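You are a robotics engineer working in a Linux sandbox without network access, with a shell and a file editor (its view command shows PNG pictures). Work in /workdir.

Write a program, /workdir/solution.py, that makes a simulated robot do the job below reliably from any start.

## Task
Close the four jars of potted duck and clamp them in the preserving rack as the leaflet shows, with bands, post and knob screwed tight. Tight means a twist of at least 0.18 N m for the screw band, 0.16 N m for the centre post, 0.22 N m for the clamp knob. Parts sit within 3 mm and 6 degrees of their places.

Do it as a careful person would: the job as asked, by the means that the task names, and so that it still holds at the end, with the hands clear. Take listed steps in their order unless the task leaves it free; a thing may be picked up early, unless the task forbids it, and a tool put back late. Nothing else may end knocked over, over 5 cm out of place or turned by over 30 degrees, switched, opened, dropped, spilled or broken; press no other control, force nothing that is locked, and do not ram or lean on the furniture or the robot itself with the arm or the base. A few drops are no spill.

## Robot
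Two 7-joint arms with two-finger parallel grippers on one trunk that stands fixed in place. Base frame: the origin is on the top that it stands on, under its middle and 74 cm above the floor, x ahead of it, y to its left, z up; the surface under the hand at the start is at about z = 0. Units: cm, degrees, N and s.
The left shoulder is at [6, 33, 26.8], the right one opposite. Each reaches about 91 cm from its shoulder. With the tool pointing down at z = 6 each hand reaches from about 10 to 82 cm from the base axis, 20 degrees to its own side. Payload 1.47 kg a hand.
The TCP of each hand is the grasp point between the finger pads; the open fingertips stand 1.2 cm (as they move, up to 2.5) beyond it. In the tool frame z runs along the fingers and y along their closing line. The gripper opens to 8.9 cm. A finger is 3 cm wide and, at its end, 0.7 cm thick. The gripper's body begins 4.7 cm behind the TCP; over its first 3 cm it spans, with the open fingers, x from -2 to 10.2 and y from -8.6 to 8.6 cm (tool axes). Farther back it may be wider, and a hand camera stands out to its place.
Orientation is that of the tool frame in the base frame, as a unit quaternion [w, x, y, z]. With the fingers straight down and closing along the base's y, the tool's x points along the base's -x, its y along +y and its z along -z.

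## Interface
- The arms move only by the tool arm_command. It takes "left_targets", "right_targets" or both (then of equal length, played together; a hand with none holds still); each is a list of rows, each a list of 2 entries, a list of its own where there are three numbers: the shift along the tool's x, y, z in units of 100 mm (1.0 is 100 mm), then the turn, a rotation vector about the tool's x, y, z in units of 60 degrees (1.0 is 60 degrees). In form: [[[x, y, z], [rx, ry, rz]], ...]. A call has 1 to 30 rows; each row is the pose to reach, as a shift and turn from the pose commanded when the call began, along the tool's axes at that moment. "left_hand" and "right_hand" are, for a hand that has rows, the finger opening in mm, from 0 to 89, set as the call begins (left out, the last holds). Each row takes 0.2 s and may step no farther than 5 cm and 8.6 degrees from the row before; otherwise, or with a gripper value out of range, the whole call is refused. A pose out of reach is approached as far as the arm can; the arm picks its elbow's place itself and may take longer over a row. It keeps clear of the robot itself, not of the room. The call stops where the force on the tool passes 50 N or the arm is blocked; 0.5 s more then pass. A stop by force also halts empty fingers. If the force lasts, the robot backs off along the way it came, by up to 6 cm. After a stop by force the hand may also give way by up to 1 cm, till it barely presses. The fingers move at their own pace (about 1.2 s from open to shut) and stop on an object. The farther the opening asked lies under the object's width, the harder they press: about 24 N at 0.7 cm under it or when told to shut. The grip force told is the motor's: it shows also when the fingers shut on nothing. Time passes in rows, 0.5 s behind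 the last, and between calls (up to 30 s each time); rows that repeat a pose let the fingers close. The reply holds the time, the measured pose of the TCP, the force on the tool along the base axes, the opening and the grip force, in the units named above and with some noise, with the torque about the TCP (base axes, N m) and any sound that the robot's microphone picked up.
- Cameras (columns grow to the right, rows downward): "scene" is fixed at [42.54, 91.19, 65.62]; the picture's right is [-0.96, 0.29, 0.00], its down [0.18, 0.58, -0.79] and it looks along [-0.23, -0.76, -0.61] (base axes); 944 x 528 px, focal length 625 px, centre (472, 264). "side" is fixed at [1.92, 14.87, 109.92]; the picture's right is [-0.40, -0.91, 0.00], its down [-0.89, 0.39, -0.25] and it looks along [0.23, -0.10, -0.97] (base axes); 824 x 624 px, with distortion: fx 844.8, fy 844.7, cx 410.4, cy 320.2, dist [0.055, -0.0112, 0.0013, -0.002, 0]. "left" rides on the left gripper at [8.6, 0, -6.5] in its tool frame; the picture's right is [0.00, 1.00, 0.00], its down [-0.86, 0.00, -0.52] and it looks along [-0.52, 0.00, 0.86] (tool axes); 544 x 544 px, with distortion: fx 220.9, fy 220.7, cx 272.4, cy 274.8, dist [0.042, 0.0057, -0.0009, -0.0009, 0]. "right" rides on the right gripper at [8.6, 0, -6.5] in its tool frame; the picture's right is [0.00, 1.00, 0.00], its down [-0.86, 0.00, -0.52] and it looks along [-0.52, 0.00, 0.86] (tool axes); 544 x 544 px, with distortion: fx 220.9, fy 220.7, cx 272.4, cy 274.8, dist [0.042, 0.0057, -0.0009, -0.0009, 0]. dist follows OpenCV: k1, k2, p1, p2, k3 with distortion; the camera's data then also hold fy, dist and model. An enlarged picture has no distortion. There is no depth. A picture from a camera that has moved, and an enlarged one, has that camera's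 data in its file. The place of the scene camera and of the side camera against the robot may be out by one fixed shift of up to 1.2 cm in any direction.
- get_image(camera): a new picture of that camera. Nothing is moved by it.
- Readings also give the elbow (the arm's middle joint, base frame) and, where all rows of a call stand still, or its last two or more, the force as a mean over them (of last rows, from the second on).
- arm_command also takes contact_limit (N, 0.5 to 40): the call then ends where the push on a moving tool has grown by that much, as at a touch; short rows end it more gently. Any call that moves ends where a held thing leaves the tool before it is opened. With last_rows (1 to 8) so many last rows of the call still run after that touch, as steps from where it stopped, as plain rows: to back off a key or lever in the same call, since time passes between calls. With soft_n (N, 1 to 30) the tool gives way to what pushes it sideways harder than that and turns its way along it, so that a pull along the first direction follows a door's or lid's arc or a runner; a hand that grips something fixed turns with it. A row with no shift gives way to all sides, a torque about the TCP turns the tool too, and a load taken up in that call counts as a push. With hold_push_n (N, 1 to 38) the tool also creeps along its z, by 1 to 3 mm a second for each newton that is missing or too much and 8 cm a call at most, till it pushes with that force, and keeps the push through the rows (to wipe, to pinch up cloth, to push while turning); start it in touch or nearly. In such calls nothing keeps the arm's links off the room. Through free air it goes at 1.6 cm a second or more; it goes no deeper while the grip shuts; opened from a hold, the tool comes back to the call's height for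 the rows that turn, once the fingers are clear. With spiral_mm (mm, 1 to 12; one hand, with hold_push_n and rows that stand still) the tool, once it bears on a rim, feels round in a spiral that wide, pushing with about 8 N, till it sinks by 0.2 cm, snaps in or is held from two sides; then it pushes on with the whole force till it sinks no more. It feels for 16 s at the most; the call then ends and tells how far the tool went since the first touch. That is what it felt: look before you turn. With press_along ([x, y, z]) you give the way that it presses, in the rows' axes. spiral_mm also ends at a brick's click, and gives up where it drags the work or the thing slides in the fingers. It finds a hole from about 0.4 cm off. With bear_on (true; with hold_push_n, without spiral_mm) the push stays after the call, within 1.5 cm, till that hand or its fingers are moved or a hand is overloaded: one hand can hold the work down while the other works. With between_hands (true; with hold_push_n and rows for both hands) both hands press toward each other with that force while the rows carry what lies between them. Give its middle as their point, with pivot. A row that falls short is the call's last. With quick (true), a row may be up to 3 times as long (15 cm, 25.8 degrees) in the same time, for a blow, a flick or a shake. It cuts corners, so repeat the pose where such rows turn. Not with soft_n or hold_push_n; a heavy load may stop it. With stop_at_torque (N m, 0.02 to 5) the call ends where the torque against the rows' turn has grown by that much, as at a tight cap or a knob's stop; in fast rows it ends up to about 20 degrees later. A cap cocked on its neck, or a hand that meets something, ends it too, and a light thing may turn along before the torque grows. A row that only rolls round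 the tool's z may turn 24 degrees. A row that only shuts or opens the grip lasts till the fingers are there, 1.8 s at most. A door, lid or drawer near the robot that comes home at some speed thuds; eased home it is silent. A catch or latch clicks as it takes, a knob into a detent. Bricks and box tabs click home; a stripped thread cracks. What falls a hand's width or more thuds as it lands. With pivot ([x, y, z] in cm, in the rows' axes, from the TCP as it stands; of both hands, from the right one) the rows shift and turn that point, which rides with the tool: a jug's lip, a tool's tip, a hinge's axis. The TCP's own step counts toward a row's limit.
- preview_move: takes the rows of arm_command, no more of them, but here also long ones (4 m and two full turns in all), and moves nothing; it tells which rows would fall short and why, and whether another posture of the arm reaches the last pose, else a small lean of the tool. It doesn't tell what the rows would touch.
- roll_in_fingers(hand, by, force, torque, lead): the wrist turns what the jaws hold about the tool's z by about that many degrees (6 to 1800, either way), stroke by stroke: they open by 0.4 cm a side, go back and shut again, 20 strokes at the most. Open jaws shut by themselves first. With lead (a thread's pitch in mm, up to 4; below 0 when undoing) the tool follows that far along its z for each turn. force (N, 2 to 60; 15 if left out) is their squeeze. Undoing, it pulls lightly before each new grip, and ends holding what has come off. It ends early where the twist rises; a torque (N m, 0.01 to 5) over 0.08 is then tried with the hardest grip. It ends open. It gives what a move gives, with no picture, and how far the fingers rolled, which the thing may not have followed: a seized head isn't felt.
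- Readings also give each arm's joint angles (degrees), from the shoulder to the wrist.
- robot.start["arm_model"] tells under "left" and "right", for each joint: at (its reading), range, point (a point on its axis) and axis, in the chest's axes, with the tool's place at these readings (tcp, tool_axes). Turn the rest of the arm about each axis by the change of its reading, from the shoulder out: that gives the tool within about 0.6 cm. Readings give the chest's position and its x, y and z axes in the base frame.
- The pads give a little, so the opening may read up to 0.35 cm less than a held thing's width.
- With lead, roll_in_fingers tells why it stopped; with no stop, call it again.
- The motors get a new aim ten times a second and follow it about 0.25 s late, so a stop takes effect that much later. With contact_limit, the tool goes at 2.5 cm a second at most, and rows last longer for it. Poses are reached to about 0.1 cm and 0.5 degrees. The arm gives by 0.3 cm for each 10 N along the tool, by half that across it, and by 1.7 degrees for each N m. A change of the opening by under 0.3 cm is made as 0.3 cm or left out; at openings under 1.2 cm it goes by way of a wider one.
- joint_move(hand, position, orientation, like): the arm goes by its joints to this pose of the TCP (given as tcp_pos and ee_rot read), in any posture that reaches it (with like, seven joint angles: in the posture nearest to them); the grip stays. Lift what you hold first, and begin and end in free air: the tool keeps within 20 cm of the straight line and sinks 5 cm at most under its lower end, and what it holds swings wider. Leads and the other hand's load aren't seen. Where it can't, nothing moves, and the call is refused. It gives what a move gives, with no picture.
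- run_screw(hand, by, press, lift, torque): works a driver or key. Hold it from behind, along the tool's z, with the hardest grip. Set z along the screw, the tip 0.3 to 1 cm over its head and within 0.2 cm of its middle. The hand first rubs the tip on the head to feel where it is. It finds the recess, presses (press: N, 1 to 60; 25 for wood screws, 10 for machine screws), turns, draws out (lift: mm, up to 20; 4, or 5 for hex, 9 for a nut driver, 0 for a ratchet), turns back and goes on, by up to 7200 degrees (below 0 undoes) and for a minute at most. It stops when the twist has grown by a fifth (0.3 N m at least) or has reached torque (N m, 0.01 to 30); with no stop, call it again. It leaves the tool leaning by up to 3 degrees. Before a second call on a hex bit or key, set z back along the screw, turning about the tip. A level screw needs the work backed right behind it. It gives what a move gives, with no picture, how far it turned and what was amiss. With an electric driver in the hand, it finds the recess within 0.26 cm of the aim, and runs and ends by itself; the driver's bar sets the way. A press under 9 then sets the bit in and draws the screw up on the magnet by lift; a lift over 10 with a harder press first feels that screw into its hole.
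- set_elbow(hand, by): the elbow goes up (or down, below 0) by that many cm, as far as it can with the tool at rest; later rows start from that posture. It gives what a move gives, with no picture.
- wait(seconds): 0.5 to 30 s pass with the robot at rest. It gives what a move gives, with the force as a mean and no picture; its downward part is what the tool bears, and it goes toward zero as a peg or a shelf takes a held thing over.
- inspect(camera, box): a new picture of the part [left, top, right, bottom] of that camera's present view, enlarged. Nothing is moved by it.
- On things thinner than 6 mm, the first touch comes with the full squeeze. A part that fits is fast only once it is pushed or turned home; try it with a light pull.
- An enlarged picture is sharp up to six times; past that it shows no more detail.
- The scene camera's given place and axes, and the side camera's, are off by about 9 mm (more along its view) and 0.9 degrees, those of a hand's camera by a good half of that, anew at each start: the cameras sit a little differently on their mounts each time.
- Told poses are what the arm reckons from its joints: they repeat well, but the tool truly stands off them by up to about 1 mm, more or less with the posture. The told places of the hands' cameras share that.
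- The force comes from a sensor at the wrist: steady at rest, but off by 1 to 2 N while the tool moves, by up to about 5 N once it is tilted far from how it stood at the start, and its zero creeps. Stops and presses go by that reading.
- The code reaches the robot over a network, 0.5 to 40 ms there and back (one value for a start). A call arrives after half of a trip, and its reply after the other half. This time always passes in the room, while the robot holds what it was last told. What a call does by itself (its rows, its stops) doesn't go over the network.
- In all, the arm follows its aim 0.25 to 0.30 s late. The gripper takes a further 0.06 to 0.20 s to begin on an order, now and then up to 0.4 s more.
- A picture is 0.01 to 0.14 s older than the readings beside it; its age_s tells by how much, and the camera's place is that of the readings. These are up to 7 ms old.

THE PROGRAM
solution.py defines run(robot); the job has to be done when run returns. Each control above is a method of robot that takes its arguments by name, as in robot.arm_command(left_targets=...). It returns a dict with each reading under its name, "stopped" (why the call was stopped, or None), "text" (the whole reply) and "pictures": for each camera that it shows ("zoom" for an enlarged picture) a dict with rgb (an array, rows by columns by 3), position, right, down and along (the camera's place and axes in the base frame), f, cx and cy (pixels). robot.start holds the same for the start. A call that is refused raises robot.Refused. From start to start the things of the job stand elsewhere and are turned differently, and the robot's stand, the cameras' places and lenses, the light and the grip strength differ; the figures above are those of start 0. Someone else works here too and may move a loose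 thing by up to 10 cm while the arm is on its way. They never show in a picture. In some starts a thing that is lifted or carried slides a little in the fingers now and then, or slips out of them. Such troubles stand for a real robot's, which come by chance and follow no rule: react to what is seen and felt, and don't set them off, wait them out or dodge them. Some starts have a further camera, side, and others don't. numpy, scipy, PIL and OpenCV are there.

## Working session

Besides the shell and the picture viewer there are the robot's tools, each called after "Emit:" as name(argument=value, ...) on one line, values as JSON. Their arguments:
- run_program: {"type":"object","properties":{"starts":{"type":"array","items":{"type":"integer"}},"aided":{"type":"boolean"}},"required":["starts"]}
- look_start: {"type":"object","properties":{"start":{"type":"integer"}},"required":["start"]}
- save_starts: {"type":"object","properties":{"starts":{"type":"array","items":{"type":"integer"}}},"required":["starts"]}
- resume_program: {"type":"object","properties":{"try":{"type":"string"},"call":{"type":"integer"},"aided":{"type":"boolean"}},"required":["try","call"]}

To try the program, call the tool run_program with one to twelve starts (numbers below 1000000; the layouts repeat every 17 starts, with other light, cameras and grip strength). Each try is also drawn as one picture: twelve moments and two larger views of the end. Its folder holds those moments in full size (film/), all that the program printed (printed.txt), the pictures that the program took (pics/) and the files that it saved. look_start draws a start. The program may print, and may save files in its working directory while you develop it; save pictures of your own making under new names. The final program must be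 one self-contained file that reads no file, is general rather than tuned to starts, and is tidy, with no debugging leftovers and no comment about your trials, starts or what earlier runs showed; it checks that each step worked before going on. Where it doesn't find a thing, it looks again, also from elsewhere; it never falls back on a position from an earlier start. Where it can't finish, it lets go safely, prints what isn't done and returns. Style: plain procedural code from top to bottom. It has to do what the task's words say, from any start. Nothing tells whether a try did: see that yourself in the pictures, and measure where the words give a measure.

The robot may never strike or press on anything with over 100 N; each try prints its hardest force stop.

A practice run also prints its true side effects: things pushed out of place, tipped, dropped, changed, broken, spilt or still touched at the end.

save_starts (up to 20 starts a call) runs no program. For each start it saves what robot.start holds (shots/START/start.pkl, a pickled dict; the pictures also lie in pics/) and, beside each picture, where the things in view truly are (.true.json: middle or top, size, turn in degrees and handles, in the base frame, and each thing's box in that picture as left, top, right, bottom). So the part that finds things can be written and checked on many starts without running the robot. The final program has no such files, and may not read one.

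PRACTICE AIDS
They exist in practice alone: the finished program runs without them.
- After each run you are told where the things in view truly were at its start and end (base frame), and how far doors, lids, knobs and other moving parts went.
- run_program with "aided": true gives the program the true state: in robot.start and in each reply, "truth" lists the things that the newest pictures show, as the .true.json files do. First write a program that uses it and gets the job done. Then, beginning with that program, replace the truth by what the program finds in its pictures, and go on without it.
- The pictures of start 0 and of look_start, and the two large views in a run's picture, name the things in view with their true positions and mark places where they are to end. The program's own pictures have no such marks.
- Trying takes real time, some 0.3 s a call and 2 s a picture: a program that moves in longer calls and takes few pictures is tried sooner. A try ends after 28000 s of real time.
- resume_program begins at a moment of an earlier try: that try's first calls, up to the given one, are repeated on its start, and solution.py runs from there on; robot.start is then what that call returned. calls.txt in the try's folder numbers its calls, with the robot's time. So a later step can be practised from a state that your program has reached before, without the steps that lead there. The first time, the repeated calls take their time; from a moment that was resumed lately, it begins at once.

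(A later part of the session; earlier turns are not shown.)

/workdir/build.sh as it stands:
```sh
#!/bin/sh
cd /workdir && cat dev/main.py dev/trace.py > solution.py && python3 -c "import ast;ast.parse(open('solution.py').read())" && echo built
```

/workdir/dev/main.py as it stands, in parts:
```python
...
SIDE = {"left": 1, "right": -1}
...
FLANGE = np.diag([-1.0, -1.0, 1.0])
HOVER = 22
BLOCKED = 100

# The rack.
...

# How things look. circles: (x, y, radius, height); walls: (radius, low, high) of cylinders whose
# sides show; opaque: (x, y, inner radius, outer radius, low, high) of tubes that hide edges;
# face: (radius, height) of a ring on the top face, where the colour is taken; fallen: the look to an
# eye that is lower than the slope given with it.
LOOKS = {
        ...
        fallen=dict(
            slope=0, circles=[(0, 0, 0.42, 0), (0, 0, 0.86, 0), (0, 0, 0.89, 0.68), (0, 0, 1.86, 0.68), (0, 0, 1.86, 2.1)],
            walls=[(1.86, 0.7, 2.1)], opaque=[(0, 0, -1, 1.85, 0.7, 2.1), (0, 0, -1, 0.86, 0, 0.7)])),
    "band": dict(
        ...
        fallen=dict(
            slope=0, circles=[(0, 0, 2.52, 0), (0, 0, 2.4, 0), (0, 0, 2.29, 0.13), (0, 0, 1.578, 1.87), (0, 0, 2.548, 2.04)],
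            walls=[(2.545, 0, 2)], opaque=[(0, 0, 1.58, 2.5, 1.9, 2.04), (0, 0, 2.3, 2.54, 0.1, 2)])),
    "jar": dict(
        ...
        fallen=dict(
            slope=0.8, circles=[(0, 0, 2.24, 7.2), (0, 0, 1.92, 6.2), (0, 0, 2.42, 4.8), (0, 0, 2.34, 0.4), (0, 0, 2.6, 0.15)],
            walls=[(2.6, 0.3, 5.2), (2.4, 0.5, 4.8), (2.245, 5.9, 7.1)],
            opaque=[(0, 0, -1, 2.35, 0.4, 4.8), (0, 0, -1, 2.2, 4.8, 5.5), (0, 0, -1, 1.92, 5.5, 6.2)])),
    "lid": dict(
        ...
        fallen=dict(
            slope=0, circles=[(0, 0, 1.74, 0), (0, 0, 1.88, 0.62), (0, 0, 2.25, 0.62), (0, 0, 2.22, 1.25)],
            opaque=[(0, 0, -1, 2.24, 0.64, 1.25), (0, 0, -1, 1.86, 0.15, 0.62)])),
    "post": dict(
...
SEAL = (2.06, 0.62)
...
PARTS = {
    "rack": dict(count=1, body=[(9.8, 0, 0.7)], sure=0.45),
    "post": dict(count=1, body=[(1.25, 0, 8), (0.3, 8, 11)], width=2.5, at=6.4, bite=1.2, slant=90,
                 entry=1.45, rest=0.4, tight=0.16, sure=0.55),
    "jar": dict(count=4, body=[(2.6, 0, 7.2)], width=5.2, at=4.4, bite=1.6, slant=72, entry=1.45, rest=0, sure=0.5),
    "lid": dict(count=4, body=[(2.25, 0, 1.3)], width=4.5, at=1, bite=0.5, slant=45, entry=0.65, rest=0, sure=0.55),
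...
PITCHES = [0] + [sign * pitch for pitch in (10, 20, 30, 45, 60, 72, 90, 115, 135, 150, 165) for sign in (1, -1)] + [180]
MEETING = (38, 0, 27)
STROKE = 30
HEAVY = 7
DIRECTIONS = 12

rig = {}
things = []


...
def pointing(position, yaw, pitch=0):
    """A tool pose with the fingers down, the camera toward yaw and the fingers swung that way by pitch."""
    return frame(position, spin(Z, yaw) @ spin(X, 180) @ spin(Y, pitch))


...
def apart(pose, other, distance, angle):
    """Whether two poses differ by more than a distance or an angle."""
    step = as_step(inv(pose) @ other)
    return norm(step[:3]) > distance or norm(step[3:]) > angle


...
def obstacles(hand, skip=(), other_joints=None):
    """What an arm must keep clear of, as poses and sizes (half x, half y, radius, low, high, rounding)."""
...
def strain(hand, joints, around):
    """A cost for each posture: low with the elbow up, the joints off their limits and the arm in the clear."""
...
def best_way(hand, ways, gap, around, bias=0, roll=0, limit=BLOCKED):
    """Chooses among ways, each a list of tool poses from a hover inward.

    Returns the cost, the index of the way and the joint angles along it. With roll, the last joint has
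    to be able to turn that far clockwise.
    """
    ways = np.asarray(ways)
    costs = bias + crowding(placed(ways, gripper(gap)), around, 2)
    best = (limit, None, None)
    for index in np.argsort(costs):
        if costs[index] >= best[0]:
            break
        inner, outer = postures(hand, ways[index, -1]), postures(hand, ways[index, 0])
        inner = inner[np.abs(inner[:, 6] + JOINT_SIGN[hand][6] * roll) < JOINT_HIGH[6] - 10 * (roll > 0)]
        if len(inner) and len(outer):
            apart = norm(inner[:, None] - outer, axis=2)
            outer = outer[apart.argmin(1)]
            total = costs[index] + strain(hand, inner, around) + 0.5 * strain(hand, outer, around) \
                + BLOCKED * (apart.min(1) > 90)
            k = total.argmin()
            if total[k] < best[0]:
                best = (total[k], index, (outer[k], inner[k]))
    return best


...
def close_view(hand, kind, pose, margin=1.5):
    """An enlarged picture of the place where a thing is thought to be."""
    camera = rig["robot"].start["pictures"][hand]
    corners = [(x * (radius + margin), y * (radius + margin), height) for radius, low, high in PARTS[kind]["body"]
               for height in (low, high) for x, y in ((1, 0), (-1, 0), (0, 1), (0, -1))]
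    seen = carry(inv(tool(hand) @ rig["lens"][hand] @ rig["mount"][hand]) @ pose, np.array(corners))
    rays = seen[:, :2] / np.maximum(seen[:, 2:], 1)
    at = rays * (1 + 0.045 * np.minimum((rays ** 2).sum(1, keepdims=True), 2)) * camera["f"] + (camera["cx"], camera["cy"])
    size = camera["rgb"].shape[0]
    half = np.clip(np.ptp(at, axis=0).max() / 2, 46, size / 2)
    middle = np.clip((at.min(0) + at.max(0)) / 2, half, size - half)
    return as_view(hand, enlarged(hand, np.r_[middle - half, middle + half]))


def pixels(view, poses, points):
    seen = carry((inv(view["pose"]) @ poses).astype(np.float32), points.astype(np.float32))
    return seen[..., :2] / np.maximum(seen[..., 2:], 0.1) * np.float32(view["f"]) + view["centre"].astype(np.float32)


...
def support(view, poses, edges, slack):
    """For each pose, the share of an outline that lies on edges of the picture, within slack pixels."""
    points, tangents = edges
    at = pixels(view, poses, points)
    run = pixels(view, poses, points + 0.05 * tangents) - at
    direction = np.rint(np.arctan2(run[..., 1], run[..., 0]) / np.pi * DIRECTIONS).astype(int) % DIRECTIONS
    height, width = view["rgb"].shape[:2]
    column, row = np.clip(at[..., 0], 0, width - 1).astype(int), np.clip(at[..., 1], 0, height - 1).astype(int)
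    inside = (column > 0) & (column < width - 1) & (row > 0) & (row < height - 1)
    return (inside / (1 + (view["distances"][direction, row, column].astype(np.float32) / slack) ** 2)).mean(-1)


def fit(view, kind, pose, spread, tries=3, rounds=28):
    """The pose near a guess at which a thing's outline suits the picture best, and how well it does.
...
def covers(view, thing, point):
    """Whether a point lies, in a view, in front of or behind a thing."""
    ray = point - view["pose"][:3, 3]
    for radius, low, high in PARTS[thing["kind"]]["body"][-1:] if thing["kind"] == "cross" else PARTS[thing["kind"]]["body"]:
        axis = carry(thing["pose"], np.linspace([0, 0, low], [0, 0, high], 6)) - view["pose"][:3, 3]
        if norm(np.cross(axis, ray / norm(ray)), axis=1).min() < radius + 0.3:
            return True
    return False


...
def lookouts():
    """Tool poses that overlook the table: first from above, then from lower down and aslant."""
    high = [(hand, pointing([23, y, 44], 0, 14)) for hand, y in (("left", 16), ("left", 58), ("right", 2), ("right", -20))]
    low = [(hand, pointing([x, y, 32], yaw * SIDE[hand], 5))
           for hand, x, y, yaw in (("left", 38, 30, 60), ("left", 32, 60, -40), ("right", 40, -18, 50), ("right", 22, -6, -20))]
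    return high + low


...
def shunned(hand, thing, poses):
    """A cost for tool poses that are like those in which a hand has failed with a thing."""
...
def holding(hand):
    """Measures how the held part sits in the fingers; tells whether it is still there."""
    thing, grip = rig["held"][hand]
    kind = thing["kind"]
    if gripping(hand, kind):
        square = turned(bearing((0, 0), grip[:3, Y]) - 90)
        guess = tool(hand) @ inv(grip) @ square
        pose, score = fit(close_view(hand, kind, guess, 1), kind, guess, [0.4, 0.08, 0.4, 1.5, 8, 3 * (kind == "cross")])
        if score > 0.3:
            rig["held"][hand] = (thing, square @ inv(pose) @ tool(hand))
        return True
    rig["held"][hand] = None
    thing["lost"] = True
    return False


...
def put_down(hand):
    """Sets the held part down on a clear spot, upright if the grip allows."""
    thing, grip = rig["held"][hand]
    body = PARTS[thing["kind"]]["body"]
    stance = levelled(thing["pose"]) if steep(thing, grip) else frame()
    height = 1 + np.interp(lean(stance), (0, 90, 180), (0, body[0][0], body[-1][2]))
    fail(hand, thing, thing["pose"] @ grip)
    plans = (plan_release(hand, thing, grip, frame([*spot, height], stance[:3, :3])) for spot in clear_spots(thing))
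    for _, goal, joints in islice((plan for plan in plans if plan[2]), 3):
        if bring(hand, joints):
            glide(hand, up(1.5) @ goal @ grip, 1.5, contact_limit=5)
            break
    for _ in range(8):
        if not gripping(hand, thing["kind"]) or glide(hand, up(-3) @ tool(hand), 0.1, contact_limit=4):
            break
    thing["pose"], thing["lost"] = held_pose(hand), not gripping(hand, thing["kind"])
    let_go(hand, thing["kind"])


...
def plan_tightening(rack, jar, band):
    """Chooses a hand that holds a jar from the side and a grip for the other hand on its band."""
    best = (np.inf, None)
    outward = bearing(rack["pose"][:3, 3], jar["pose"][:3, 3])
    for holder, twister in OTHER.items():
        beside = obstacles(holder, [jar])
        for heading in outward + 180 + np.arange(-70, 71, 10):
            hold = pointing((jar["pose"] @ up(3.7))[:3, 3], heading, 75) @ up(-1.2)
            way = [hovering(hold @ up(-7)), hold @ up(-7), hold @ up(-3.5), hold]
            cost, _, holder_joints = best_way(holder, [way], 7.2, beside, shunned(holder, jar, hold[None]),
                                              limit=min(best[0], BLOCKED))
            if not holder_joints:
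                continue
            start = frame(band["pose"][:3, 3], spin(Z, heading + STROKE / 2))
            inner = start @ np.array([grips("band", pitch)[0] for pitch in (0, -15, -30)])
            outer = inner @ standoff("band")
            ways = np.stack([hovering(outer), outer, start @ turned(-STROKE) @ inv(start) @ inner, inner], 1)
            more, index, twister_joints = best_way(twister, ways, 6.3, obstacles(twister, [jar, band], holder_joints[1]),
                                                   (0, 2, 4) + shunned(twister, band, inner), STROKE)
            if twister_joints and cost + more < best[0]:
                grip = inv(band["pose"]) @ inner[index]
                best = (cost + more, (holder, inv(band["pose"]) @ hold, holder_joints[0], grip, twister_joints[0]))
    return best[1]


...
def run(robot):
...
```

```bash
cd /workdir; python - <<'EOF'
s=open('dev/main.py').read()
def rep(a,b):
    global s
    assert s.count(a)==1,(s.count(a),a)
    s=s.replace(a,b)
rep('''            slope=0, circles=[(0, 0, 0.42, 0), (0, 0, 0.86, 0), (0, 0, 0.89, 0.68), (0, 0, 1.86, 0.68), (0, 0, 1.86, 2.1)],
            walls=[(1.86, 0.7, 2.1)], opaque=[(0, 0, -1, 1.85, 0.7, 2.1), (0, 0, -1, 0.86, 0, 0.7)])),''',
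'''            circles=[(0, 0, 0.42, 0), (0, 0, 0.86, 0), (0, 0, 0.89, 0.68), (0, 0, 1.86, 0.68), (0, 0, 1.86, 2.1)],
            walls=[(1.86, 0.7, 2.1)], opaque=[(0, 0, -1, 1.85, 0.7, 2.1), (0, 0, -1, 0.86, 0, 0.7)], slope=0)),''')
rep('''            slope=0, circles=[(0, 0, 2.52, 0), (0, 0, 2.4, 0), (0, 0, 2.29, 0.13), (0, 0, 1.578, 1.87), (0, 0, 2.548, 2.04)],
            walls=[(2.545, 0, 2)], opaque=[(0, 0, 1.58, 2.5, 1.9, 2.04), (0, 0, 2.3, 2.54, 0.1, 2)])),''',
'''            circles=[(0, 0, 2.52, 0), (0, 0, 2.4, 0), (0, 0, 2.29, 0.13), (0, 0, 1.578, 1.87), (0, 0, 2.548, 2.04)],
            walls=[(2.545, 0, 2)], opaque=[(0, 0, 1.58, 2.5, 1.9, 2.04), (0, 0, 2.3, 2.54, 0.1, 2)], slope=0)),''')
rep('''            slope=0.8, circles=[(0, 0, 2.24, 7.2), (0, 0, 1.92, 6.2), (0, 0, 2.42, 4.8), (0, 0, 2.34, 0.4), (0, 0, 2.6, 0.15)],''',
'''            circles=[(0, 0, 2.24, 7.2), (0, 0, 1.92, 6.2), (0, 0, 2.42, 4.8), (0, 0, 2.34, 0.4), (0, 0, 2.6, 0.15)],''')
rep('''(0, 0, -1, 1.92, 5.5, 6.2)])),''','''(0, 0, -1, 1.92, 5.5, 6.2)], slope=0.8)),''')
rep('''            slope=0, circles=[(0, 0, 1.74, 0), (0, 0, 1.88, 0.62), (0, 0, 2.25, 0.62), (0, 0, 2.22, 1.25)],
            opaque=[(0, 0, -1, 2.24, 0.64, 1.25), (0, 0, -1, 1.86, 0.15, 0.62)])),''',
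'''            circles=[(0, 0, 1.74, 0), (0, 0, 1.88, 0.62), (0, 0, 2.25, 0.62), (0, 0, 2.22, 1.25)],
            opaque=[(0, 0, -1, 2.24, 0.64, 1.25), (0, 0, -1, 1.86, 0.15, 0.62)], slope=0)),''')
rep('''# How things look. circles: (x, y, radius, height); walls: (radius, low, high) of cylinders whose
# sides show; opaque: (x, y, inner radius, outer radius, low, high) of tubes that hide edges;
# face: (radius, height) of a ring on the top face, where the colour is taken; fallen: the look to an
# eye that is lower than the slope given with it.''',
'''# How things look. circles: (x, y, radius, height); lines: pairs of points; walls: (radius, low, high) of
# cylinders whose sides show; opaque: (x, y, inner radius, outer radius, low, high) of tubes that hide edges;
# face: (radius, height) of a ring on the top face, where the colour is taken; fallen: the look to an eye that
# is lower than the slope given with it. SEAL is the ring on which a lid's rubber shows from below.''')
rep('''    at = rays * (1 + 0.045 * np.minimum((rays ** 2).sum(1, keepdims=True), 2)) * camera["f"] + (camera["cx"], camera["cy"])
''','''    distortion = 1 + 0.045 * np.minimum((rays ** 2).sum(1, keepdims=True), 2)
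    at = rays * distortion * camera["f"] + (camera["cx"], camera["cy"])
''')
rep('''    for radius, low, high in PARTS[thing["kind"]]["body"][-1:] if thing["kind"] == "cross" else PARTS[thing["kind"]]["body"]:
''','''    body = PARTS[thing["kind"]]["body"]
    for radius, low, high in body[-1:] if thing["kind"] == "cross" else body:
''')
rep('''    high = [(hand, pointing([23, y, 44], 0, 14)) for hand, y in (("left", 16), ("left", 58), ("right", 2), ("right", -20))]
    low = [(hand, pointing([x, y, 32], yaw * SIDE[hand], 5))
           for hand, x, y, yaw in (("left", 38, 30, 60), ("left", 32, 60, -40), ("right", 40, -18, 50), ("right", 22, -6, -20))]
    return high + low
''','''    high = [("left", 16), ("left", 58), ("right", 2), ("right", -20)]
    low = [("left", 38, 30, 60), ("left", 32, 60, -40), ("right", 40, -18, -50), ("right", 22, -6, 20)]
    return ([(hand, pointing([23, y, 44], 0, 14)) for hand, y in high]
            + [(hand, pointing([x, y, 32], yaw, 5)) for hand, x, y, yaw in low])
''')
rep('''        pose, score = fit(close_view(hand, kind, guess, 1), kind, guess, [0.4, 0.08, 0.4, 1.5, 8, 3 * (kind == "cross")])
''','''        play = [0.4, 0.08, 0.4, 1.5, 8, 3 * (kind == "cross")]
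        pose, score = fit(close_view(hand, kind, guess, 1), kind, guess, play)
''')
rep('''            more, index, twister_joints = best_way(twister, ways, 6.3, obstacles(twister, [jar, band], holder_joints[1]),
                                                   (0, 2, 4) + shunned(twister, band, inner), STROKE)
''','''            around, bias = obstacles(twister, [jar, band], holder_joints[1]), (0, 2, 4) + shunned(twister, band, inner)
            more, index, twister_joints = best_way(twister, ways, 6.3, around, bias, STROKE)
''')
rep('''            apart = norm(inner[:, None] - outer, axis=2)
            outer = outer[apart.argmin(1)]
            total = costs[index] + strain(hand, inner, around) + 0.5 * strain(hand, outer, around) \\
                + BLOCKED * (apart.min(1) > 90)
''','''            change = norm(inner[:, None] - outer, axis=2)
            outer = outer[change.argmin(1)]
            total = (costs[index] + strain(hand, inner, around) + 0.5 * strain(hand, outer, around)
                     + BLOCKED * (change.min(1) > 90))
''')
rep('''    return 4 * (np.clip(1 - room / margin, 0, 2) ** 2).max(0) + (np.clip(1 - room / margin, 0, 2) ** 2).sum(0) \\
        + BLOCKED * (room.min(0) < -0.1)
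''','''    closeness = np.clip(1 - room / margin, 0, 2) ** 2
    return 4 * closeness.max(0) + closeness.sum(0) + BLOCKED * (room.min(0) < -0.1)
''')
rep('''MEETING = (38, 0, 27)
STROKE = 30
HEAVY = 7
DIRECTIONS = 12

rig = {}
things = []
''','''MEETING = (38, 0, 27)  # where a part that lay upside down passes from hand to hand
STROKE = 30  # the longest turn in one grip when tightening
HEAVY = 7  # a lift that takes more than this (N) has caught on something
DIRECTIONS = 12  # edges in pictures are sorted into so many directions

rig = {}  # the robot, its latest readings, its cameras' mounts and what its hands hold
things = []  # all that has been found, each with its kind, its pose and how far the work on it has got
''')
rep('''HOVER = 22
BLOCKED = 100
''','''HOVER = 22  # the height at which the tool travels
BLOCKED = 100  # the cost of a way that is not free
''')
open('dev/main.py','w').write(s)
EOF
awk 'length>120{print FILENAME": "FNR": "length}' dev/main.py
python - <<'EOF'
import ast,collections
src=open('/workdir/dev/main.py').read(); t=ast.parse(src)
use=collections.Counter(n.id for n in ast.walk(t) if isinstance(n,ast.Name) and isinstance(n.ctx,ast.Load))
for n in t.body:
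    if isinstance(n,ast.FunctionDef):
        if not use[n.name]: print('unused fn',n.name)
        st={m.id for m in ast.walk(n) if isinstance(m,ast.Name) and isinstance(m.ctx,ast.Store)}|{a.arg for a in n.args.args}
        ld={m.id for m in ast.walk(n) if isinstance(m,ast.Name) and isinstance(m.ctx,ast.Load)}
        if st-ld-{'_'}: print(n.name,'unused',st-ld-{'_'})
        top={f.name for f in t.body if isinstance(f,ast.FunctionDef)}
        if st&top: print(n.name,'shadows',st&top)
    elif isinstance(n,ast.Assign):
        for m in ast.walk(n.targets[0]):
            if isinstance(m,ast.Name) and not use[m.id]: print('unused',m.id)
EOF
export OMP_NUM_THREADS=1; timeout 500 python dev/t_plan.py 0 12 2>&1 | cut -c1-260
```

```text
support shadows {'run'}
start 0 [31.8 17. ] 17
  post[35.4 53.7] l c0 p0 1s; turn ['0', '0'];  jar[35.7 37.2] l c1 p0 9s;  jar[20.3 53.6] l c3 p10 7s;  jar[23.8 35.9] r c8 p20 10s;  jar[19.6 44.8] l c5 p20 3s;
  lid[ 21.2 -16.6] l c4 p0 15s;  lid[15.9 -2.9] l c5 p0 13s;  lid[ 13. -14.] l c8 p10 10s;  lid[  1.3 -19.5] r c13 p30 4s;
  band[ 28.9 -21. ] l c3 p0 5s; turn ['2', '2'];  band[28.2 -1. ] r c3 p0 4s; turn ['2', '2'];  band[28.2 -8.8] r c4 p0 4s; turn ['6', '2'];  band[ 40. -29.] r c5 p0 3s; turn ['2', '2'];
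  cross[38.8 -6. ] l c2 p0 0s;  knob[ 27.4 -29.3] l c5 p10 3s; turn ['1', '1'];
start 12 [31. 36.] 17
  post[34.8 73. ] l c3 p0 1s; turn ['3', 'inf'];  jar[41.9 75.1] l c0 p0 3s;  jar[25.3 74.7] l c0 p0 2s;  jar[38.9 66.3] l c5 p10 5s;  jar[22.2 52.7] l c8 p10 6s;
  lid[20.1  4.9] l c4 p0 13s;  lid[21.2 19. ] l c7 p20 14s;  lid[10.8  3.6] l c10 p20 11s;  lid[ 1.1 18.1] l c12 p30 7s;
  band[28.2  3.4] l c4 p0 6s; turn ['2', 'inf'];  band[29.7 -4.3] l c4 p0 5s; turn ['2', 'inf'];  band[28.2 19. ] l c6 p10 7s; turn ['9', 'inf'];  band[28.2 11.2] r c6 p10 3s; turn ['10', '6'];
  cross[38.8 14. ] l c3 p0 0s;  knob[46.8 -7.6] l c4 p0 1s; turn ['1', 'inf'];
```

```bash
cd /workdir; python - <<'EOF'
s=open('dev/main.py').read()
s=s.replace('''    run = pixels(view, poses, points + 0.05 * tangents) - at
    direction = np.rint(np.arctan2(run[..., 1], run[..., 0]) / np.pi * DIRECTIONS).astype(int) % DIRECTIONS''','''    course = pixels(view, poses, points + 0.05 * tangents) - at
    direction = np.rint(np.arctan2(course[..., 1], course[..., 0]) / np.pi * DIRECTIONS).astype(int) % DIRECTIONS''')
open('dev/main.py','w').write(s)
EOF
./build.sh; cp dev/main.py dev/main_028.py
```

```text
built
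```

Emit:
run_program(starts=[116,117,118,119,120,121,122,123,124])

```text
start 116: the program ran to its end; ended at 1687 s after 792 calls; force stops 0; side effects: none; picture: runs/028_start116/film.png
truly, at the start (base frame, cm): preserving rack middle [35.4, 22.8, 1.0], turned 12.0 degrees; potted duck jar middle [30.1, 42.8, 4.5], turned -172.0 degrees; glass lid middle [22.2, 1.5, 1.3], turned -4.0 degrees; potted duck jar middle [21.4, 43.3, 4.2], turned -173.0 degrees; glass lid middle [16.8, -8.6, 0.7], turned 166.0 degrees; potted duck jar middle [43.1, 48.5, 4.5], turned -166.0 degrees; glass lid middle [25.8, -5.3, 1.6], turned 17.0 degrees; potted duck jar middle [34.0, 61.2, 4.5], turned -166.0 degrees; glass lid middle [13.0, -18.0, 0.7], turned -75.0 degrees; hold-down cross middle [43.8, -1.0, 1.8], turned -90.0 degrees; screw band middle [33.2, 4.0, 2.0], turned 90.0 degrees; screw band middle [50.2, -17.3, 2.0], turned -51.0 degrees; screw band middle [33.2, -11.6, 2.0], turned 90.0 degrees; screw band middle [33.2, -19.4, 2.0], turned 90.0 degrees; centre post middle [39.8, 58.0, 6.4], turned 90.0 degrees; clamp knob middle [42.1, -17.4, 2.0], turned 140.0 degrees
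truly, at the end (base frame, cm): preserving rack middle [35.4, 22.9, 1.0], turned 12.0 degrees; potted duck jar middle [32.2, 17.9, 4.2], turned 34.0 degrees; glass lid middle [30.4, 26.3, 7.9], turned 39.0 degrees; potted duck jar middle [40.5, 19.6, 4.2], turned 23.0 degrees; glass lid middle [32.2, 17.9, 7.9], turned 132.0 degrees; potted duck jar middle [38.7, 28.0, 4.2], turned -56.0 degrees; glass lid middle [38.7, 28.0, 7.9], turned 7.0 degrees; potted duck jar middle [30.4, 26.3, 4.2], turned 133.0 degrees; glass lid middle [40.4, 19.6, 7.9], turned 136.0 degrees; hold-down cross middle [35.4, 22.9, 9.7], turned -167.0 degrees; screw band middle [40.5, 19.6, 7.7], turned 102.0 degrees; screw band middle [38.7, 28.0, 7.7], turned 130.0 degrees; screw band middle [30.4, 26.3, 7.7], turned 100.0 degrees; screw band middle [32.2, 17.9, 7.7], turned 155.0 degrees; centre post middle [35.4, 22.9, 6.2], turned -1.0 degrees; clamp knob middle [35.4, 22.9, 11.6], turned -83.0 degrees
tted [32.18 17.86  4.27] lean 0 score 0.88
[1687]    thing jar fitted [40.46 19.54  4.29] lean 0 score 0.83
[1687]    thing jar fitted [30.48 26.23  4.26] lean 0 score 0.79
[1687]    thing lid fitted [32.12 17.87  7.88] lean 0 score 0.83
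[1687]    thing lid fitted [38.73 27.98  7.88] lean 0 score 0.82
[1687]    thing lid fitted [30.45 26.24  7.86] lean 0 score 0.87
[1687]    thing lid fitted [40.49 19.57  7.89] lean 0 score 0.86
[1687]    thing post fitted [35.37 22.92  6.1 ] lean 0 score 0.75
--------------------------------------------------------------------------------------------------------------------------------------------------------------------------------------------------------------------------------------------------------------------------------------------------------------------------------------------------------------------------------------------------------------------------------------------------------------------------------------------------------------------------------------------------------------------------------------------------------------------------------------------------------------------------------------------------------------------------------------------------------------------------------------------------------------------------------------------------------------------------------------------------------------------------------------------------------------------------------------------------------------------------------------------------------------------------------------------------------------------------------------------------------------------------------------------------------------------------------------------------------------------------------------------------------------------------------------------------------------------------------------------------------------------------------------------------------------------------------------------------------------------------------------------------------------------------------------------------------------------------------------------------------------------------------------------------------------------------------------------------------------------------------------------------------------------------------------------------------------------------------------------------------------------------------------------------------------------------------------------------------------------------------------------------------------------------------

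start 117: the program ran to its end; ended at 1644 s after 783 calls; force stops 0; side effects: none; picture: runs/028_start117/film.png
truly, at the start (base frame, cm): preserving rack middle [34.2, 20.9, 1.0], turned -98.0 degrees; potted duck jar middle [28.3, 54.2, 4.5], turned -132.0 degrees; glass lid middle [18.6, 5.5, 0.7], turned -89.0 degrees; potted duck jar middle [21.1, 44.9, 4.1], turned -175.0 degrees; glass lid middle [25.9, -1.7, 1.6], turned 53.0 degrees; potted duck jar middle [46.3, 49.4, 4.2], turned 14.0 degrees; glass lid middle [8.3, -5.4, 0.7], turned 156.0 degrees; potted duck jar middle [44.4, 41.4, 4.5], turned 88.0 degrees; glass lid middle [15.9, -21.7, 0.7], turned 153.0 degrees; hold-down cross middle [44.0, -2.0, 1.8], turned -89.0 degrees; screw band middle [33.3, 2.9, 2.0], turned 91.0 degrees; screw band middle [33.5, -4.9, 2.0], turned 91.0 degrees; screw band middle [47.4, -23.6, 2.0], turned -20.0 degrees; screw band middle [33.7, -20.5, 2.0], turned 91.0 degrees; centre post middle [39.8, 58.0, 6.4], turned 90.0 degrees; clamp knob middle [40.9, -12.5, 2.0], turned -55.0 degrees
truly, at the end (base frame, cm): preserving rack middle [34.2, 20.9, 1.0], turned -98.0 degrees; potted duck jar middle [39.2, 24.5, 4.2], turned 61.0 degrees; glass lid middle [29.5, 17.2, 7.9], turned -129.0 degrees; potted duck jar middle [38.0, 15.9, 4.2], turned 27.0 degrees; glass lid middle [39.2, 24.5, 7.9], turned 49.0 degrees; potted duck jar middle [30.7, 25.8, 4.2], turned -171.0 degrees; glass lid middle [38.0, 16.0, 7.9], turned 103.0 degrees; potted duck jar middle [29.5, 17.2, 4.2], turned 138.0 degrees; glass lid middle [30.6, 25.8, 7.9], turned -17.0 degrees; hold-down cross middle [34.2, 20.9, 9.7], turned 81.0 degrees; screw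 band middle [38.0, 15.9, 7.7], turned -147.0 degrees; screw band middle [29.5, 17.2, 7.7], turned -59.0 degrees; screw band middle [30.7, 25.8, 7.7], turned -90.0 degrees; screw band middle [39.2, 24.5, 7.7], turned -22.0 degrees; centre post middle [34.2, 20.9, 6.2], turned 180.0 degrees; clamp knob middle [34.2, 20.9, 11.6], turned 120.0 degrees
tted [38.99 24.52  4.27] lean 0 score 0.86
[1644]    thing jar fitted [37.88 15.99  4.26] lean 0 score 0.87
[1644]    thing jar fitted [30.54 25.73  4.26] lean 0 score 0.74
[1644]    thing lid fitted [39.01 24.41  7.89] lean 0 score 0.86
[1644]    thing lid fitted [29.36 17.21  7.87] lean 0 score 0.79
[1644]    thing lid fitted [37.86 16.02  7.87] lean 0 score 0.85
[1644]    thing lid fitted [30.55 25.67  7.87] lean 0 score 0.88
[1644]    thing post fitted [34.18 20.89  6.26] lean 0 score 0.80
--------------------------------------------------------------------------------------------------------------------------------------------------------------------------------------------------------------------------------------------------------------------------------------------------------------------------------------------------------------------------------------------------------------------------------------------------------------------------------------------------------------------------------------------------------------------------------------------------------------------------------------------------------------------------------------------------------------------------------------------------------------------------------------------------------------------------------------------------------------------------------------------------------------------------------------------------------------------------------------------------------------------------------------------------------------------------------------------------------------------------------------------------------------------------------------------------------------------------------------------------------------------------------------------------------------------------------------------------------------------------------------------------------------------------------------------------------------------------------------------------------------------------------------------------------------------------------------------------------------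------------------------------------------------------------------------------------------------------------------------------------------------------------------------------------------------------------------------------------------------------------------------------------------------------------------------------------------------------------------------------------------------------------------------------------------------------------------

start 118: the program ran to its end; ended at 1698 s after 792 calls; force stops 0; side effects: none; picture: runs/028_start118/film.png
truly, at the start (base frame, cm): preserving rack middle [34.7, 20.7, 1.0], turned -91.0 degrees; potted duck jar middle [21.2, 55.4, 4.2], turned -132.0 degrees; glass lid middle [11.6, 4.9, 0.7], turned 125.0 degrees; potted duck jar middle [26.3, 40.7, 4.5], turned 2.0 degrees; glass lid middle [20.9, -11.9, 0.8], turned 123.0 degrees; potted duck jar middle [42.0, 49.3, 4.5], turned 125.0 degrees; glass lid middle [26.2, 3.1, 1.6], turned 38.0 degrees; potted duck jar middle [33.1, 41.6, 4.5], turned 176.0 degrees; glass lid middle [9.0, -19.6, 0.7], turned 2.0 degrees; hold-down cross middle [43.8, -1.0, 1.8], turned -90.0 degrees; screw band middle [44.3, -24.0, 1.7], turned -20.0 degrees; screw band middle [33.2, -3.8, 2.0], turned 90.0 degrees; screw band middle [33.2, -11.6, 2.0], turned 90.0 degrees; screw band middle [27.3, -23.4, 1.9], turned 48.0 degrees; centre post middle [39.8, 58.0, 6.4], turned 90.0 degrees; clamp knob middle [43.3, -12.0, 2.0], turned 132.0 degrees
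truly, at the end (base frame, cm): preserving rack middle [34.7, 20.8, 1.0], turned -91.0 degrees; potted duck jar middle [30.5, 25.2, 4.2], turned 33.0 degrees; glass lid middle [30.4, 16.6, 7.9], turned -68.0 degrees; potted duck jar middle [38.9, 16.4, 4.2], turned -129.0 degrees; glass lid middle [30.6, 25.2, 7.9], turned 19.0 degrees; potted duck jar middle [39.1, 25.1, 4.2], turned -39.0 degrees; glass lid middle [39.1, 25.1, 7.9], turned 174.0 degrees; potted duck jar middle [30.3, 16.6, 4.2], turned 163.0 degrees; hold-down cross middle [34.7, 20.8, 9.7], turned 0.0 degrees; screw band middle [30.3, 16.6, 7.7], turned -51.0 degrees; screw band middle [30.5, 25.2, 7.7], turned 54.0 degrees; screw band middle [39.1, 25.1, 7.7], turned -79.0 degrees; screw band middle [38.9, 16.4, 7.7], turned -58.0 degrees; centre post middle [34.7, 20.8, 6.2], turned 108.0 degrees; clamp knob middle [34.7, 20.8, 11.6], turned -9.0 degrees; green napkin middle [34.0, -98.8, 1.5], its own corners [[36.9, -93.8, 0.1], [43.4, -99.9, 0.1], [34.3, -111.4, 0.1], [23.1, -91.9, 0.1]], 35% lying open
tted [39.01 25.13  4.27] lean 0 score 0.84
[1698]    thing jar fitted [30.3  16.55  4.29] lean 0 score 0.87
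[1698]    thing jar fitted [30.56 25.14  4.27] lean 0 score 0.83
[1698]    thing lid fitted [39.12 25.1   7.9 ] lean 0 score 0.86
[1698]    thing lid fitted [30.31 16.59  7.88] lean 0 score 0.82
[1698]    thing lid fitted [30.45 25.24  7.88] lean 0 score 0.84
[1698]    thing lid fitted [39.02 16.42  7.88] lean 0 score 0.84
[1698]    thing post fitted [34.73 20.74  6.18] lean 0 score 0.72
--------------------------------------------------------------------------------------------------------------------------------------------------------------------------------------------------------------------------------------------------------------------------------------------------------------------------------------------------------------------------------------------------------------------------------------------------------------------------------------------------------------------------------------------------------------------------------------------------------------------------------------------------------------------------------------------------------------------------------------------------------------------------------------------------------------------------------------------------------------------------------------------------------------------------------------------------------------------------------------------------------------------------------------------------------------------------------------------------------------------------------------------------------------------------------------------------------------------------------------------------------------------------------------------------------------------------------------------------------------------------------------------------------------------------------------------------------------------------------------------------------------------------------------------------------------------------------------------------------------------------------------------------------------------------------------------------------------------------------------------------------------------------------------------------------------------------------------------------------------------------------------------------------------------------------------------------------------------------------------------------------------------------------------------------------------------------------

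start 119: the program ran to its end; ended at 1713 s after 807 calls; force stops 0; side effects: none; picture: runs/028_start119/film.png
truly, at the start (base frame, cm): preserving rack middle [31.8, 17.0, 1.0], turned -80.0 degrees; potted duck jar middle [19.6, 44.8, 4.5], turned -24.0 degrees; glass lid middle [15.9, -2.9, 0.8], turned -113.0 degrees; potted duck jar middle [23.8, 35.9, 4.5], turned 32.0 degrees; glass lid middle [1.3, -19.5, 0.7], turned 138.0 degrees; potted duck jar middle [35.7, 37.2, 4.5], turned 81.0 degrees; glass lid middle [21.2, -16.6, 1.6], turned -90.0 degrees; potted duck jar middle [20.3, 53.6, 4.5], turned 46.0 degrees; glass lid middle [13.0, -14.0, 0.7], turned 157.0 degrees; hold-down cross middle [38.8, -6.0, 1.8], turned -90.0 degrees; screw band middle [28.2, -1.0, 2.0], turned 90.0 degrees; screw band middle [28.2, -8.8, 2.0], turned 90.0 degrees; screw band middle [28.9, -21.0, 2.0], turned -159.0 degrees; screw band middle [40.0, -29.0, 1.7], turned -127.0 degrees; centre post middle [35.4, 53.7, 6.4], turned 84.0 degrees; clamp knob middle [27.4, -29.3, 1.1], turned -120.0 degrees
truly, at the end (base frame, cm): preserving rack middle [31.8, 16.9, 1.0], turned -80.0 degrees; potted duck jar middle [36.8, 13.4, 4.2], turned -176.0 degrees; glass lid middle [27.0, 20.5, 7.9], turned 93.0 degrees; potted duck jar middle [28.3, 11.9, 4.2], turned 166.0 degrees; potted duck jar middle [35.4, 21.9, 4.2], turned -40.0 degrees; glass lid middle [35.4, 21.9, 7.9], turned 129.0 degrees; potted duck jar middle [26.9, 20.5, 4.2], turned -137.0 degrees; glass lid middle [28.3, 11.9, 7.9], turned -41.0 degrees; hold-down cross middle [31.9, 17.0, 9.7], turned 98.0 degrees; screw band middle [26.9, 20.5, 7.7], turned -112.0 degrees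; screw band middle [28.3, 11.9, 7.7], turned -82.0 degrees; screw band middle [35.4, 21.9, 7.7], turned 44.0 degrees; screw band middle [36.8, 13.4, 7.7], turned 153.0 degrees; centre post middle [31.8, 16.9, 6.2], turned 161.0 degrees; clamp knob middle [31.8, 16.9, 11.6], turned -2.0 degrees; blue tea towel middle [27.4, -43.9, 2.7], its own corners [[16.8, -36.9, 0.1], [30.3, -44.3, 0.1], [41.4, -42.5, 0.4], [18.0, -41.0, 3.8]], 15% lying open
tted [36.78 13.53  4.28] lean 0 score 0.86
[1713]    thing jar fitted [26.75 20.48  4.26] lean 0 score 0.83
[1713]    thing jar fitted [28.23 11.98  4.27] lean 0 score 0.81
[1713]    thing lid fitted [35.31 21.98  7.88] lean 0 score 0.91
[1713]    thing lid fitted [26.75 20.57  7.87] lean 0 score 0.86
[1713]    thing lid fitted [28.21 11.95  7.87] lean 0 score 0.86
[1713]    thing lid fitted [36.84 13.59  7.89] lean 0 score 0.85
[1713]    thing post fitted [31.78 16.96  6.12] lean 0 score 0.81
---------------------------------------------------------------------------------------------------------------------------------------------------------------------------------------------------------------------------------------------------------------------------------------------------------------------------------------------------------------------------------------------------------------------------------------------------------------------------------------------------------------------------------------------------------------------------------------------------------------------------------------------------------------------------------------------------------------------------------------------------------------------------------------------------------------------------------------------------------------------------------------------------------------------------------------------------------------------------------------------------------------------------------------------------------------------------------------------------------------------------------------------------------------------------------------------------------------------------------------------------------------------------------------------------------------------------------------------------------------------------------------------------------------------------------------------------------------------------------------------------------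-----------------------------------------------------------------------------------------------------------------------------------------------------------------------------------------------------------------------------------------------------------------------------------------------------------------------------------------------------------------------------------------------------------------------------------------------------------------------------------------------------------------------------------------------------------------------

start 120: the program ran to its end; ended at 660 s after 314 calls; force stops 0; side effects: pd jar2 is still touched; picture: runs/028_start120/film.png
truly, at the start (base frame, cm): preserving rack middle [35.6, 20.1, 1.0], turned -85.0 degrees; potted duck jar middle [30.6, 62.8, 4.1], turned 48.0 degrees; glass lid middle [17.2, -4.4, 0.7], turned -97.0 degrees; potted duck jar middle [23.3, 53.3, 4.5], turned -132.0 degrees; glass lid middle [31.6, -17.4, 1.6], turned -113.0 degrees; potted duck jar middle [22.1, 39.2, 4.5], turned -40.0 degrees; glass lid middle [14.0, 2.8, 0.7], turned -146.0 degrees; potted duck jar middle [30.7, 50.5, 4.5], turned 176.0 degrees; glass lid middle [6.6, -18.8, 0.7], turned 147.0 degrees; hold-down cross middle [44.3, -1.3, 1.8], turned -90.0 degrees; screw band middle [39.8, -24.0, 1.8], turned -152.0 degrees; screw band middle [33.7, -4.1, 2.0], turned 90.0 degrees; screw band middle [40.0, -13.8, 2.0], turned -93.0 degrees; screw band middle [50.3, -24.1, 1.6], turned 163.0 degrees; centre post middle [40.3, 55.7, 6.4], turned 82.0 degrees; clamp knob middle [48.0, -14.5, 2.0], turned 117.0 degrees
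truly, at the end (base frame, cm): preserving rack middle [35.6, 20.2, 1.0], turned -85.0 degrees; potted duck jar middle [31.0, 24.1, 4.3], turned 69.0 degrees; glass lid middle [17.2, -4.4, 0.7], turned -97.0 degrees; potted duck jar middle [14.0, 50.7, 2.6], turned -65.0 degrees; glass lid middle [31.6, -17.4, 1.6], turned -113.0 degrees; potted duck jar middle [15.8, 38.6, 2.6], turned -109.0 degrees; glass lid middle [14.0, 2.8, 0.7], turned -146.0 degrees; potted duck jar middle [39.6, 24.7, 4.3], turned 106.0 degrees; glass lid middle [6.6, -18.8, 0.7], turned 147.0 degrees; hold-down cross middle [44.3, -1.3, 1.8], turned -90.0 degrees; screw band middle [39.8, -24.0, 1.8], turned -152.0 degrees; screw band middle [33.7, -4.1, 2.0], turned 90.0 degrees; screw band middle [40.0, -13.8, 2.0], turned -93.0 degrees; screw band middle [50.3, -24.1, 1.6], turned 163.0 degrees; centre post middle [35.6, 20.2, 6.2], turned -163.0 degrees; clamp knob middle [48.0, -14.5, 2.0], turned 117.0 degrees
660]    thing lid  [ 31.6  -17.52   1.41] lean 0 score 0.92
[ 660]    thing lid  [  6.78 -18.6    0.91] lean 1 score 0.84
[ 660]    thing post fitted [35.58 20.18  6.11] lean 0 score 0.78
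[ 660]    thing jar fitted [30.92 24.12  4.26] lean 0 score 0.85
[ 660]    thing band  [ 50.4 -24.    1.8] lean 13 score 0.90
[ 660]    thing jar fitted [39.5  24.77  4.26] lean 0 score 0.87
[ 660]    thing jar  [16.29 45.87  2.78] lean 91 score 0.73
[ 660]    thing jar  [14.02 50.72  2.65] lean 90 score 0.80
--------------------------------------------------------------------------------------------------------------------------------------------------------------------------------------------------------------------------------------------------------------------------------------------------------------------------------------------------------------------------------------------------------------------------------------------------------------------------------------------------------------------------------------------------------------------------------------------------------------------------------------------------------------------------------------------------------------------------------------------------------------------------------------------------------------------------------------------------------------------------------------------------------------------------------------------------------------------------------------------------------------------------------------------------------------------------------------------------------------------------------------------------------------------------------------------------------------------------------------------------------------------------------------------------------------------------------------------------------------------------------------------------------------------------------------------------------------------------------------------------------------------------------------------------------------------------------------------------------------------------------------------------------------------------------------------------------------------------------------------------------------------------------------------------------------------------------------------------------------------------------------------------------------------------------------------------------------------------------------------------------------------------------------------------------------------------------

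start 121: the program ran to its end; ended at 1831 s after 862 calls; force stops 0; side effects: none; picture: runs/028_start121/film.png
truly, at the start (base frame, cm): preserving rack middle [34.3, 7.8, 1.0], turned -87.0 degrees; potted duck jar middle [23.0, 42.7, 4.5], turned -66.0 degrees; glass lid middle [13.5, -15.7, 0.7], turned -152.0 degrees; potted duck jar middle [37.1, 23.6, 4.5], turned -157.0 degrees; glass lid middle [26.2, -18.8, 1.6], turned -90.0 degrees; potted duck jar middle [41.1, 36.6, 4.5], turned -40.0 degrees; glass lid middle [31.4, -33.7, 1.6], turned 26.0 degrees; potted duck jar middle [20.6, 34.4, 4.2], turned -153.0 degrees; glass lid middle [17.3, -23.6, 0.7], turned 2.0 degrees; hold-down cross middle [43.8, -16.0, 1.8], turned -90.0 degrees; screw band middle [32.0, -8.7, 2.0], turned -71.0 degrees; screw band middle [33.2, -18.8, 2.0], turned 90.0 degrees; screw band middle [42.3, -28.8, 2.0], turned 37.0 degrees; screw band middle [40.9, -37.4, 2.0], turned -71.0 degrees; centre post middle [38.5, 44.0, 6.4], turned 93.0 degrees; clamp knob middle [49.8, -34.5, 2.0], turned -101.0 degrees
truly, at the end (base frame, cm): preserving rack middle [34.3, 7.9, 1.0], turned -87.0 degrees; potted duck jar middle [30.2, 3.5, 4.2], turned 44.0 degrees; glass lid middle [38.9, 3.9, 7.9], turned 99.0 degrees; potted duck jar middle [29.9, 12.0, 4.2], turned 92.0 degrees; glass lid middle [38.4, 12.4, 7.9], turned -119.0 degrees; potted duck jar middle [38.3, 12.4, 4.2], turned -75.0 degrees; glass lid middle [30.0, 12.0, 7.9], turned 172.0 degrees; potted duck jar middle [38.9, 3.8, 4.2], turned 80.0 degrees; glass lid middle [30.1, 3.5, 7.9], turned 170.0 degrees; hold-down cross middle [34.3, 7.9, 9.7], turned -179.0 degrees;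 screw band middle [38.9, 3.8, 7.7], turned 158.0 degrees; screw band middle [29.9, 12.0, 7.7], turned -147.0 degrees; screw band middle [38.3, 12.4, 7.7], turned -169.0 degrees; screw band middle [30.2, 3.5, 7.7], turned 62.0 degrees; centre post middle [34.3, 7.9, 6.2], turned -20.0 degrees; clamp knob middle [34.3, 7.9, 11.6], turned -68.0 degrees
ed [38.89  3.88  4.27] lean 0 score 0.86
[1831]    thing lid fitted [29.68 12.09  7.89] lean 0 score 0.84
[1831]    thing lid fitted [30.41  3.3   7.86] lean 0 score 0.86
[1831]    thing post fitted [34.23  7.89  6.16] lean 0 score 0.82
[1831]    thing knob fitted [34.44  7.89 11.65] lean 0 score 0.91
[1831]    thing band fitted [30.15  3.51  7.77] lean 0 score 0.94
[1831]    thing lid fitted [38.36 12.44  7.89] lean 0 score 0.87
[1831]    thing lid fitted [38.73  3.94  7.87] lean 0 score 0.88
------------------------------------------------------------------------------------------------------------------------------------------------------------------------------------------------------------------------------------------------------------------------------------------------------------------------------------------------------------------------------------------------------------------------------------------------------------------------------------------------------------------------------------------------------------------------------------------------------------------------------------------------------------------------------------------------------------------------------------------------------------------------------------------------------------------------------------------------------------------------------------------------------------------------------------------------------------------------------------------------------------------------------------------------------------------------------------------------------------------------------------------------------------------------------------------------------------------------------------------------------------------------------------------------------------------------------------------------------------------------------------------------------------------------------------------------------------------------------------------------------------------------------------------------------------------------------------------------------------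--------------------------------------------------------------------------------------------------------------------------------------------------------------------------------------------------------------------------------------------------------------------------------------------------------------------------------------------------------------------------------------------------------------------------------------------------------------------

start 122: the program ran to its end; ended at 1725 s after 791 calls; force stops 0; side effects: none; picture: runs/028_start122/film.png
truly, at the start (base frame, cm): preserving rack middle [39.5, 10.3, 1.0], turned -90.0 degrees; potted duck jar middle [23.8, 40.3, 4.5], turned -37.0 degrees; glass lid middle [26.2, -6.0, 1.6], turned -90.0 degrees; potted duck jar middle [34.3, 36.3, 4.5], turned -134.0 degrees; glass lid middle [15.6, -4.7, 0.7], turned 48.0 degrees; potted duck jar middle [45.6, 36.2, 4.1], turned 70.0 degrees; glass lid middle [23.2, -21.9, 1.6], turned 93.0 degrees; potted duck jar middle [41.7, 26.9, 4.5], turned -32.0 degrees; glass lid middle [8.9, -14.1, 0.7], turned -125.0 degrees; hold-down cross middle [43.8, -11.0, 1.8], turned -90.0 degrees; screw band middle [33.2, -6.0, 2.0], turned 90.0 degrees; screw band middle [30.6, -32.2, 2.0], turned 55.0 degrees; screw band middle [33.2, -21.6, 2.0], turned 90.0 degrees; screw band middle [40.9, -30.7, 2.0], turned 34.0 degrees; centre post middle [37.5, 46.8, 6.4], turned 97.0 degrees; clamp knob middle [52.0, -30.1, 1.1], turned 62.0 degrees
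truly, at the end (base frame, cm): preserving rack middle [39.5, 10.4, 1.0], turned -91.0 degrees; potted duck jar middle [43.8, 6.1, 4.2], turned 98.0 degrees; glass lid middle [43.9, 14.6, 7.9], turned 152.0 degrees; potted duck jar middle [35.2, 6.2, 4.2], turned 123.0 degrees; potted duck jar middle [43.9, 14.6, 4.2], turned -154.0 degrees; glass lid middle [35.3, 14.7, 7.9], turned -99.0 degrees; potted duck jar middle [35.3, 14.7, 4.2], turned 16.0 degrees; hold-down cross middle [39.5, 10.3, 9.7], turned -1.0 degrees; screw band middle [35.2, 6.2, 7.7], turned 102.0 degrees; screw band middle [43.8, 6.1, 7.7], turned -70.0 degrees; screw band middle [35.3, 14.7, 7.7], turned 148.0 degrees; screw band middle [43.9, 14.6, 7.7], turned -15.0 degrees; centre post middle [39.5, 10.4, 6.2], turned -49.0 degrees; clamp knob middle [39.5, 10.4, 11.6], turned -25.0 degrees; blue tea towel middle [32.4, -48.9, 2.7], its own corners [[21.8, -41.9, 0.1], [35.3, -49.3, 0.1], [46.4, -47.5, 0.4], [23.0, -46.0, 3.8]], 15% lying open
tted [35.17  6.05  4.26] lean 0 score 0.86
[1725]    thing jar fitted [43.75  6.04  4.25] lean 0 score 0.82
[1725]    thing jar fitted [43.83 14.61  4.26] lean 0 score 0.82
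[1725]    thing lid fitted [43.86 14.6   7.88] lean 0 score 0.86
[1725]    thing lid fitted [43.9   6.01  7.87] lean 0 score 0.82
[1725]    thing lid fitted [35.18 14.63  7.87] lean 0 score 0.88
[1725]    thing lid fitted [35.16  6.05  7.88] lean 0 score 0.80
[1725]    thing post fitted [39.45 10.37  6.18] lean 0 score 0.83
--------------------------------------------------------------------------------------------------------------------------------------------------------------------------------------------------------------------------------------------------------------------------------------------------------------------------------------------------------------------------------------------------------------------------------------------------------------------------------------------------------------------------------------------------------------------------------------------------------------------------------------------------------------------------------------------------------------------------------------------------------------------------------------------------------------------------------------------------------------------------------------------------------------------------------------------------------------------------------------------------------------------------------------------------------------------------------------------------------------------------------------------------------------------------------------------------------------------------------------------------------------------------------------------------------------------------------------------------------------------------------------------------------------------------------------------------------------------------------------------------------------------------------------------------------------------------------------------------------------------------------------------------------------------------------------------------------------------------------------------------------------------------------------------------------------------------------------------------------------------------------------------------------------------------------------------------------------------------------------------------------------------------------------------------------------------------------

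start 123: the program ran to its end; ended at 1751 s after 846 calls; force stops 0; side effects: none; picture: runs/028_start123/film.png
truly, at the start (base frame, cm): preserving rack middle [35.2, 15.9, 1.0], turned -97.0 degrees; potted duck jar middle [32.0, 43.9, 4.5], turned -101.0 degrees; glass lid middle [26.2, -1.0, 1.6], turned -90.0 degrees; potted duck jar middle [32.8, 58.4, 4.1], turned -108.0 degrees; glass lid middle [24.1, -11.6, 1.6], turned -137.0 degrees; potted duck jar middle [29.7, 34.9, 4.5], turned 2.0 degrees; glass lid middle [18.7, -0.7, 0.7], turned 10.0 degrees; potted duck jar middle [41.4, 32.0, 4.5], turned -128.0 degrees; glass lid middle [14.9, -21.4, 0.7], turned -144.0 degrees; hold-down cross middle [43.8, -6.0, 1.8], turned -90.0 degrees; screw band middle [48.8, -24.2, 2.0], turned 58.0 degrees; screw band middle [33.2, -8.8, 2.0], turned 90.0 degrees; screw band middle [33.2, -16.6, 2.0], turned 90.0 degrees; screw band middle [31.3, -28.8, 1.8], turned -154.0 degrees; centre post middle [39.8, 53.0, 6.4], turned 90.0 degrees; clamp knob middle [43.9, -16.5, 2.0], turned 153.0 degrees
truly, at the end (base frame, cm): preserving rack middle [35.1, 15.9, 1.0], turned -97.0 degrees; potted duck jar middle [30.4, 12.2, 4.2], turned -1.0 degrees; glass lid middle [31.4, 20.9, 7.9], turned -62.0 degrees; potted duck jar middle [31.4, 20.8, 4.2], turned -34.0 degrees; glass lid middle [39.9, 19.7, 7.9], turned 37.0 degrees; potted duck jar middle [38.9, 11.2, 4.2], turned -122.0 degrees; glass lid middle [30.4, 12.2, 7.9], turned -27.0 degrees; potted duck jar middle [39.9, 19.7, 4.2], turned -163.0 degrees; glass lid middle [38.9, 11.2, 7.9], turned 32.0 degrees; hold-down cross middle [35.1, 16.0, 9.7], turned -98.0 degrees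; screw band middle [39.9, 19.7, 7.7], turned 3.0 degrees; screw band middle [30.4, 12.2, 7.7], turned 140.0 degrees; screw band middle [31.4, 20.8, 7.7], turned -156.0 degrees; screw band middle [38.9, 11.2, 7.7], turned -102.0 degrees; centre post middle [35.1, 15.9, 6.2], turned 14.0 degrees; clamp knob middle [35.1, 15.9, 11.6], turned 7.0 degrees
tted [39.89 19.75  4.26] lean 0 score 0.84
[1750]    thing jar fitted [38.94 11.19  4.26] lean 0 score 0.85
[1750]    thing jar fitted [31.39 20.74  4.26] lean 0 score 0.77
[1750]    thing lid fitted [31.32 20.83  7.89] lean 0 score 0.82
[1750]    thing lid fitted [39.87 19.8   7.89] lean 0 score 0.89
[1750]    thing lid fitted [38.93 11.2   7.9 ] lean 0 score 0.75
[1750]    thing post fitted [35.14 15.99  6.12] lean 0 score 0.80
[1750]    thing lid fitted [30.32 12.15  7.87] lean 0 score 0.83
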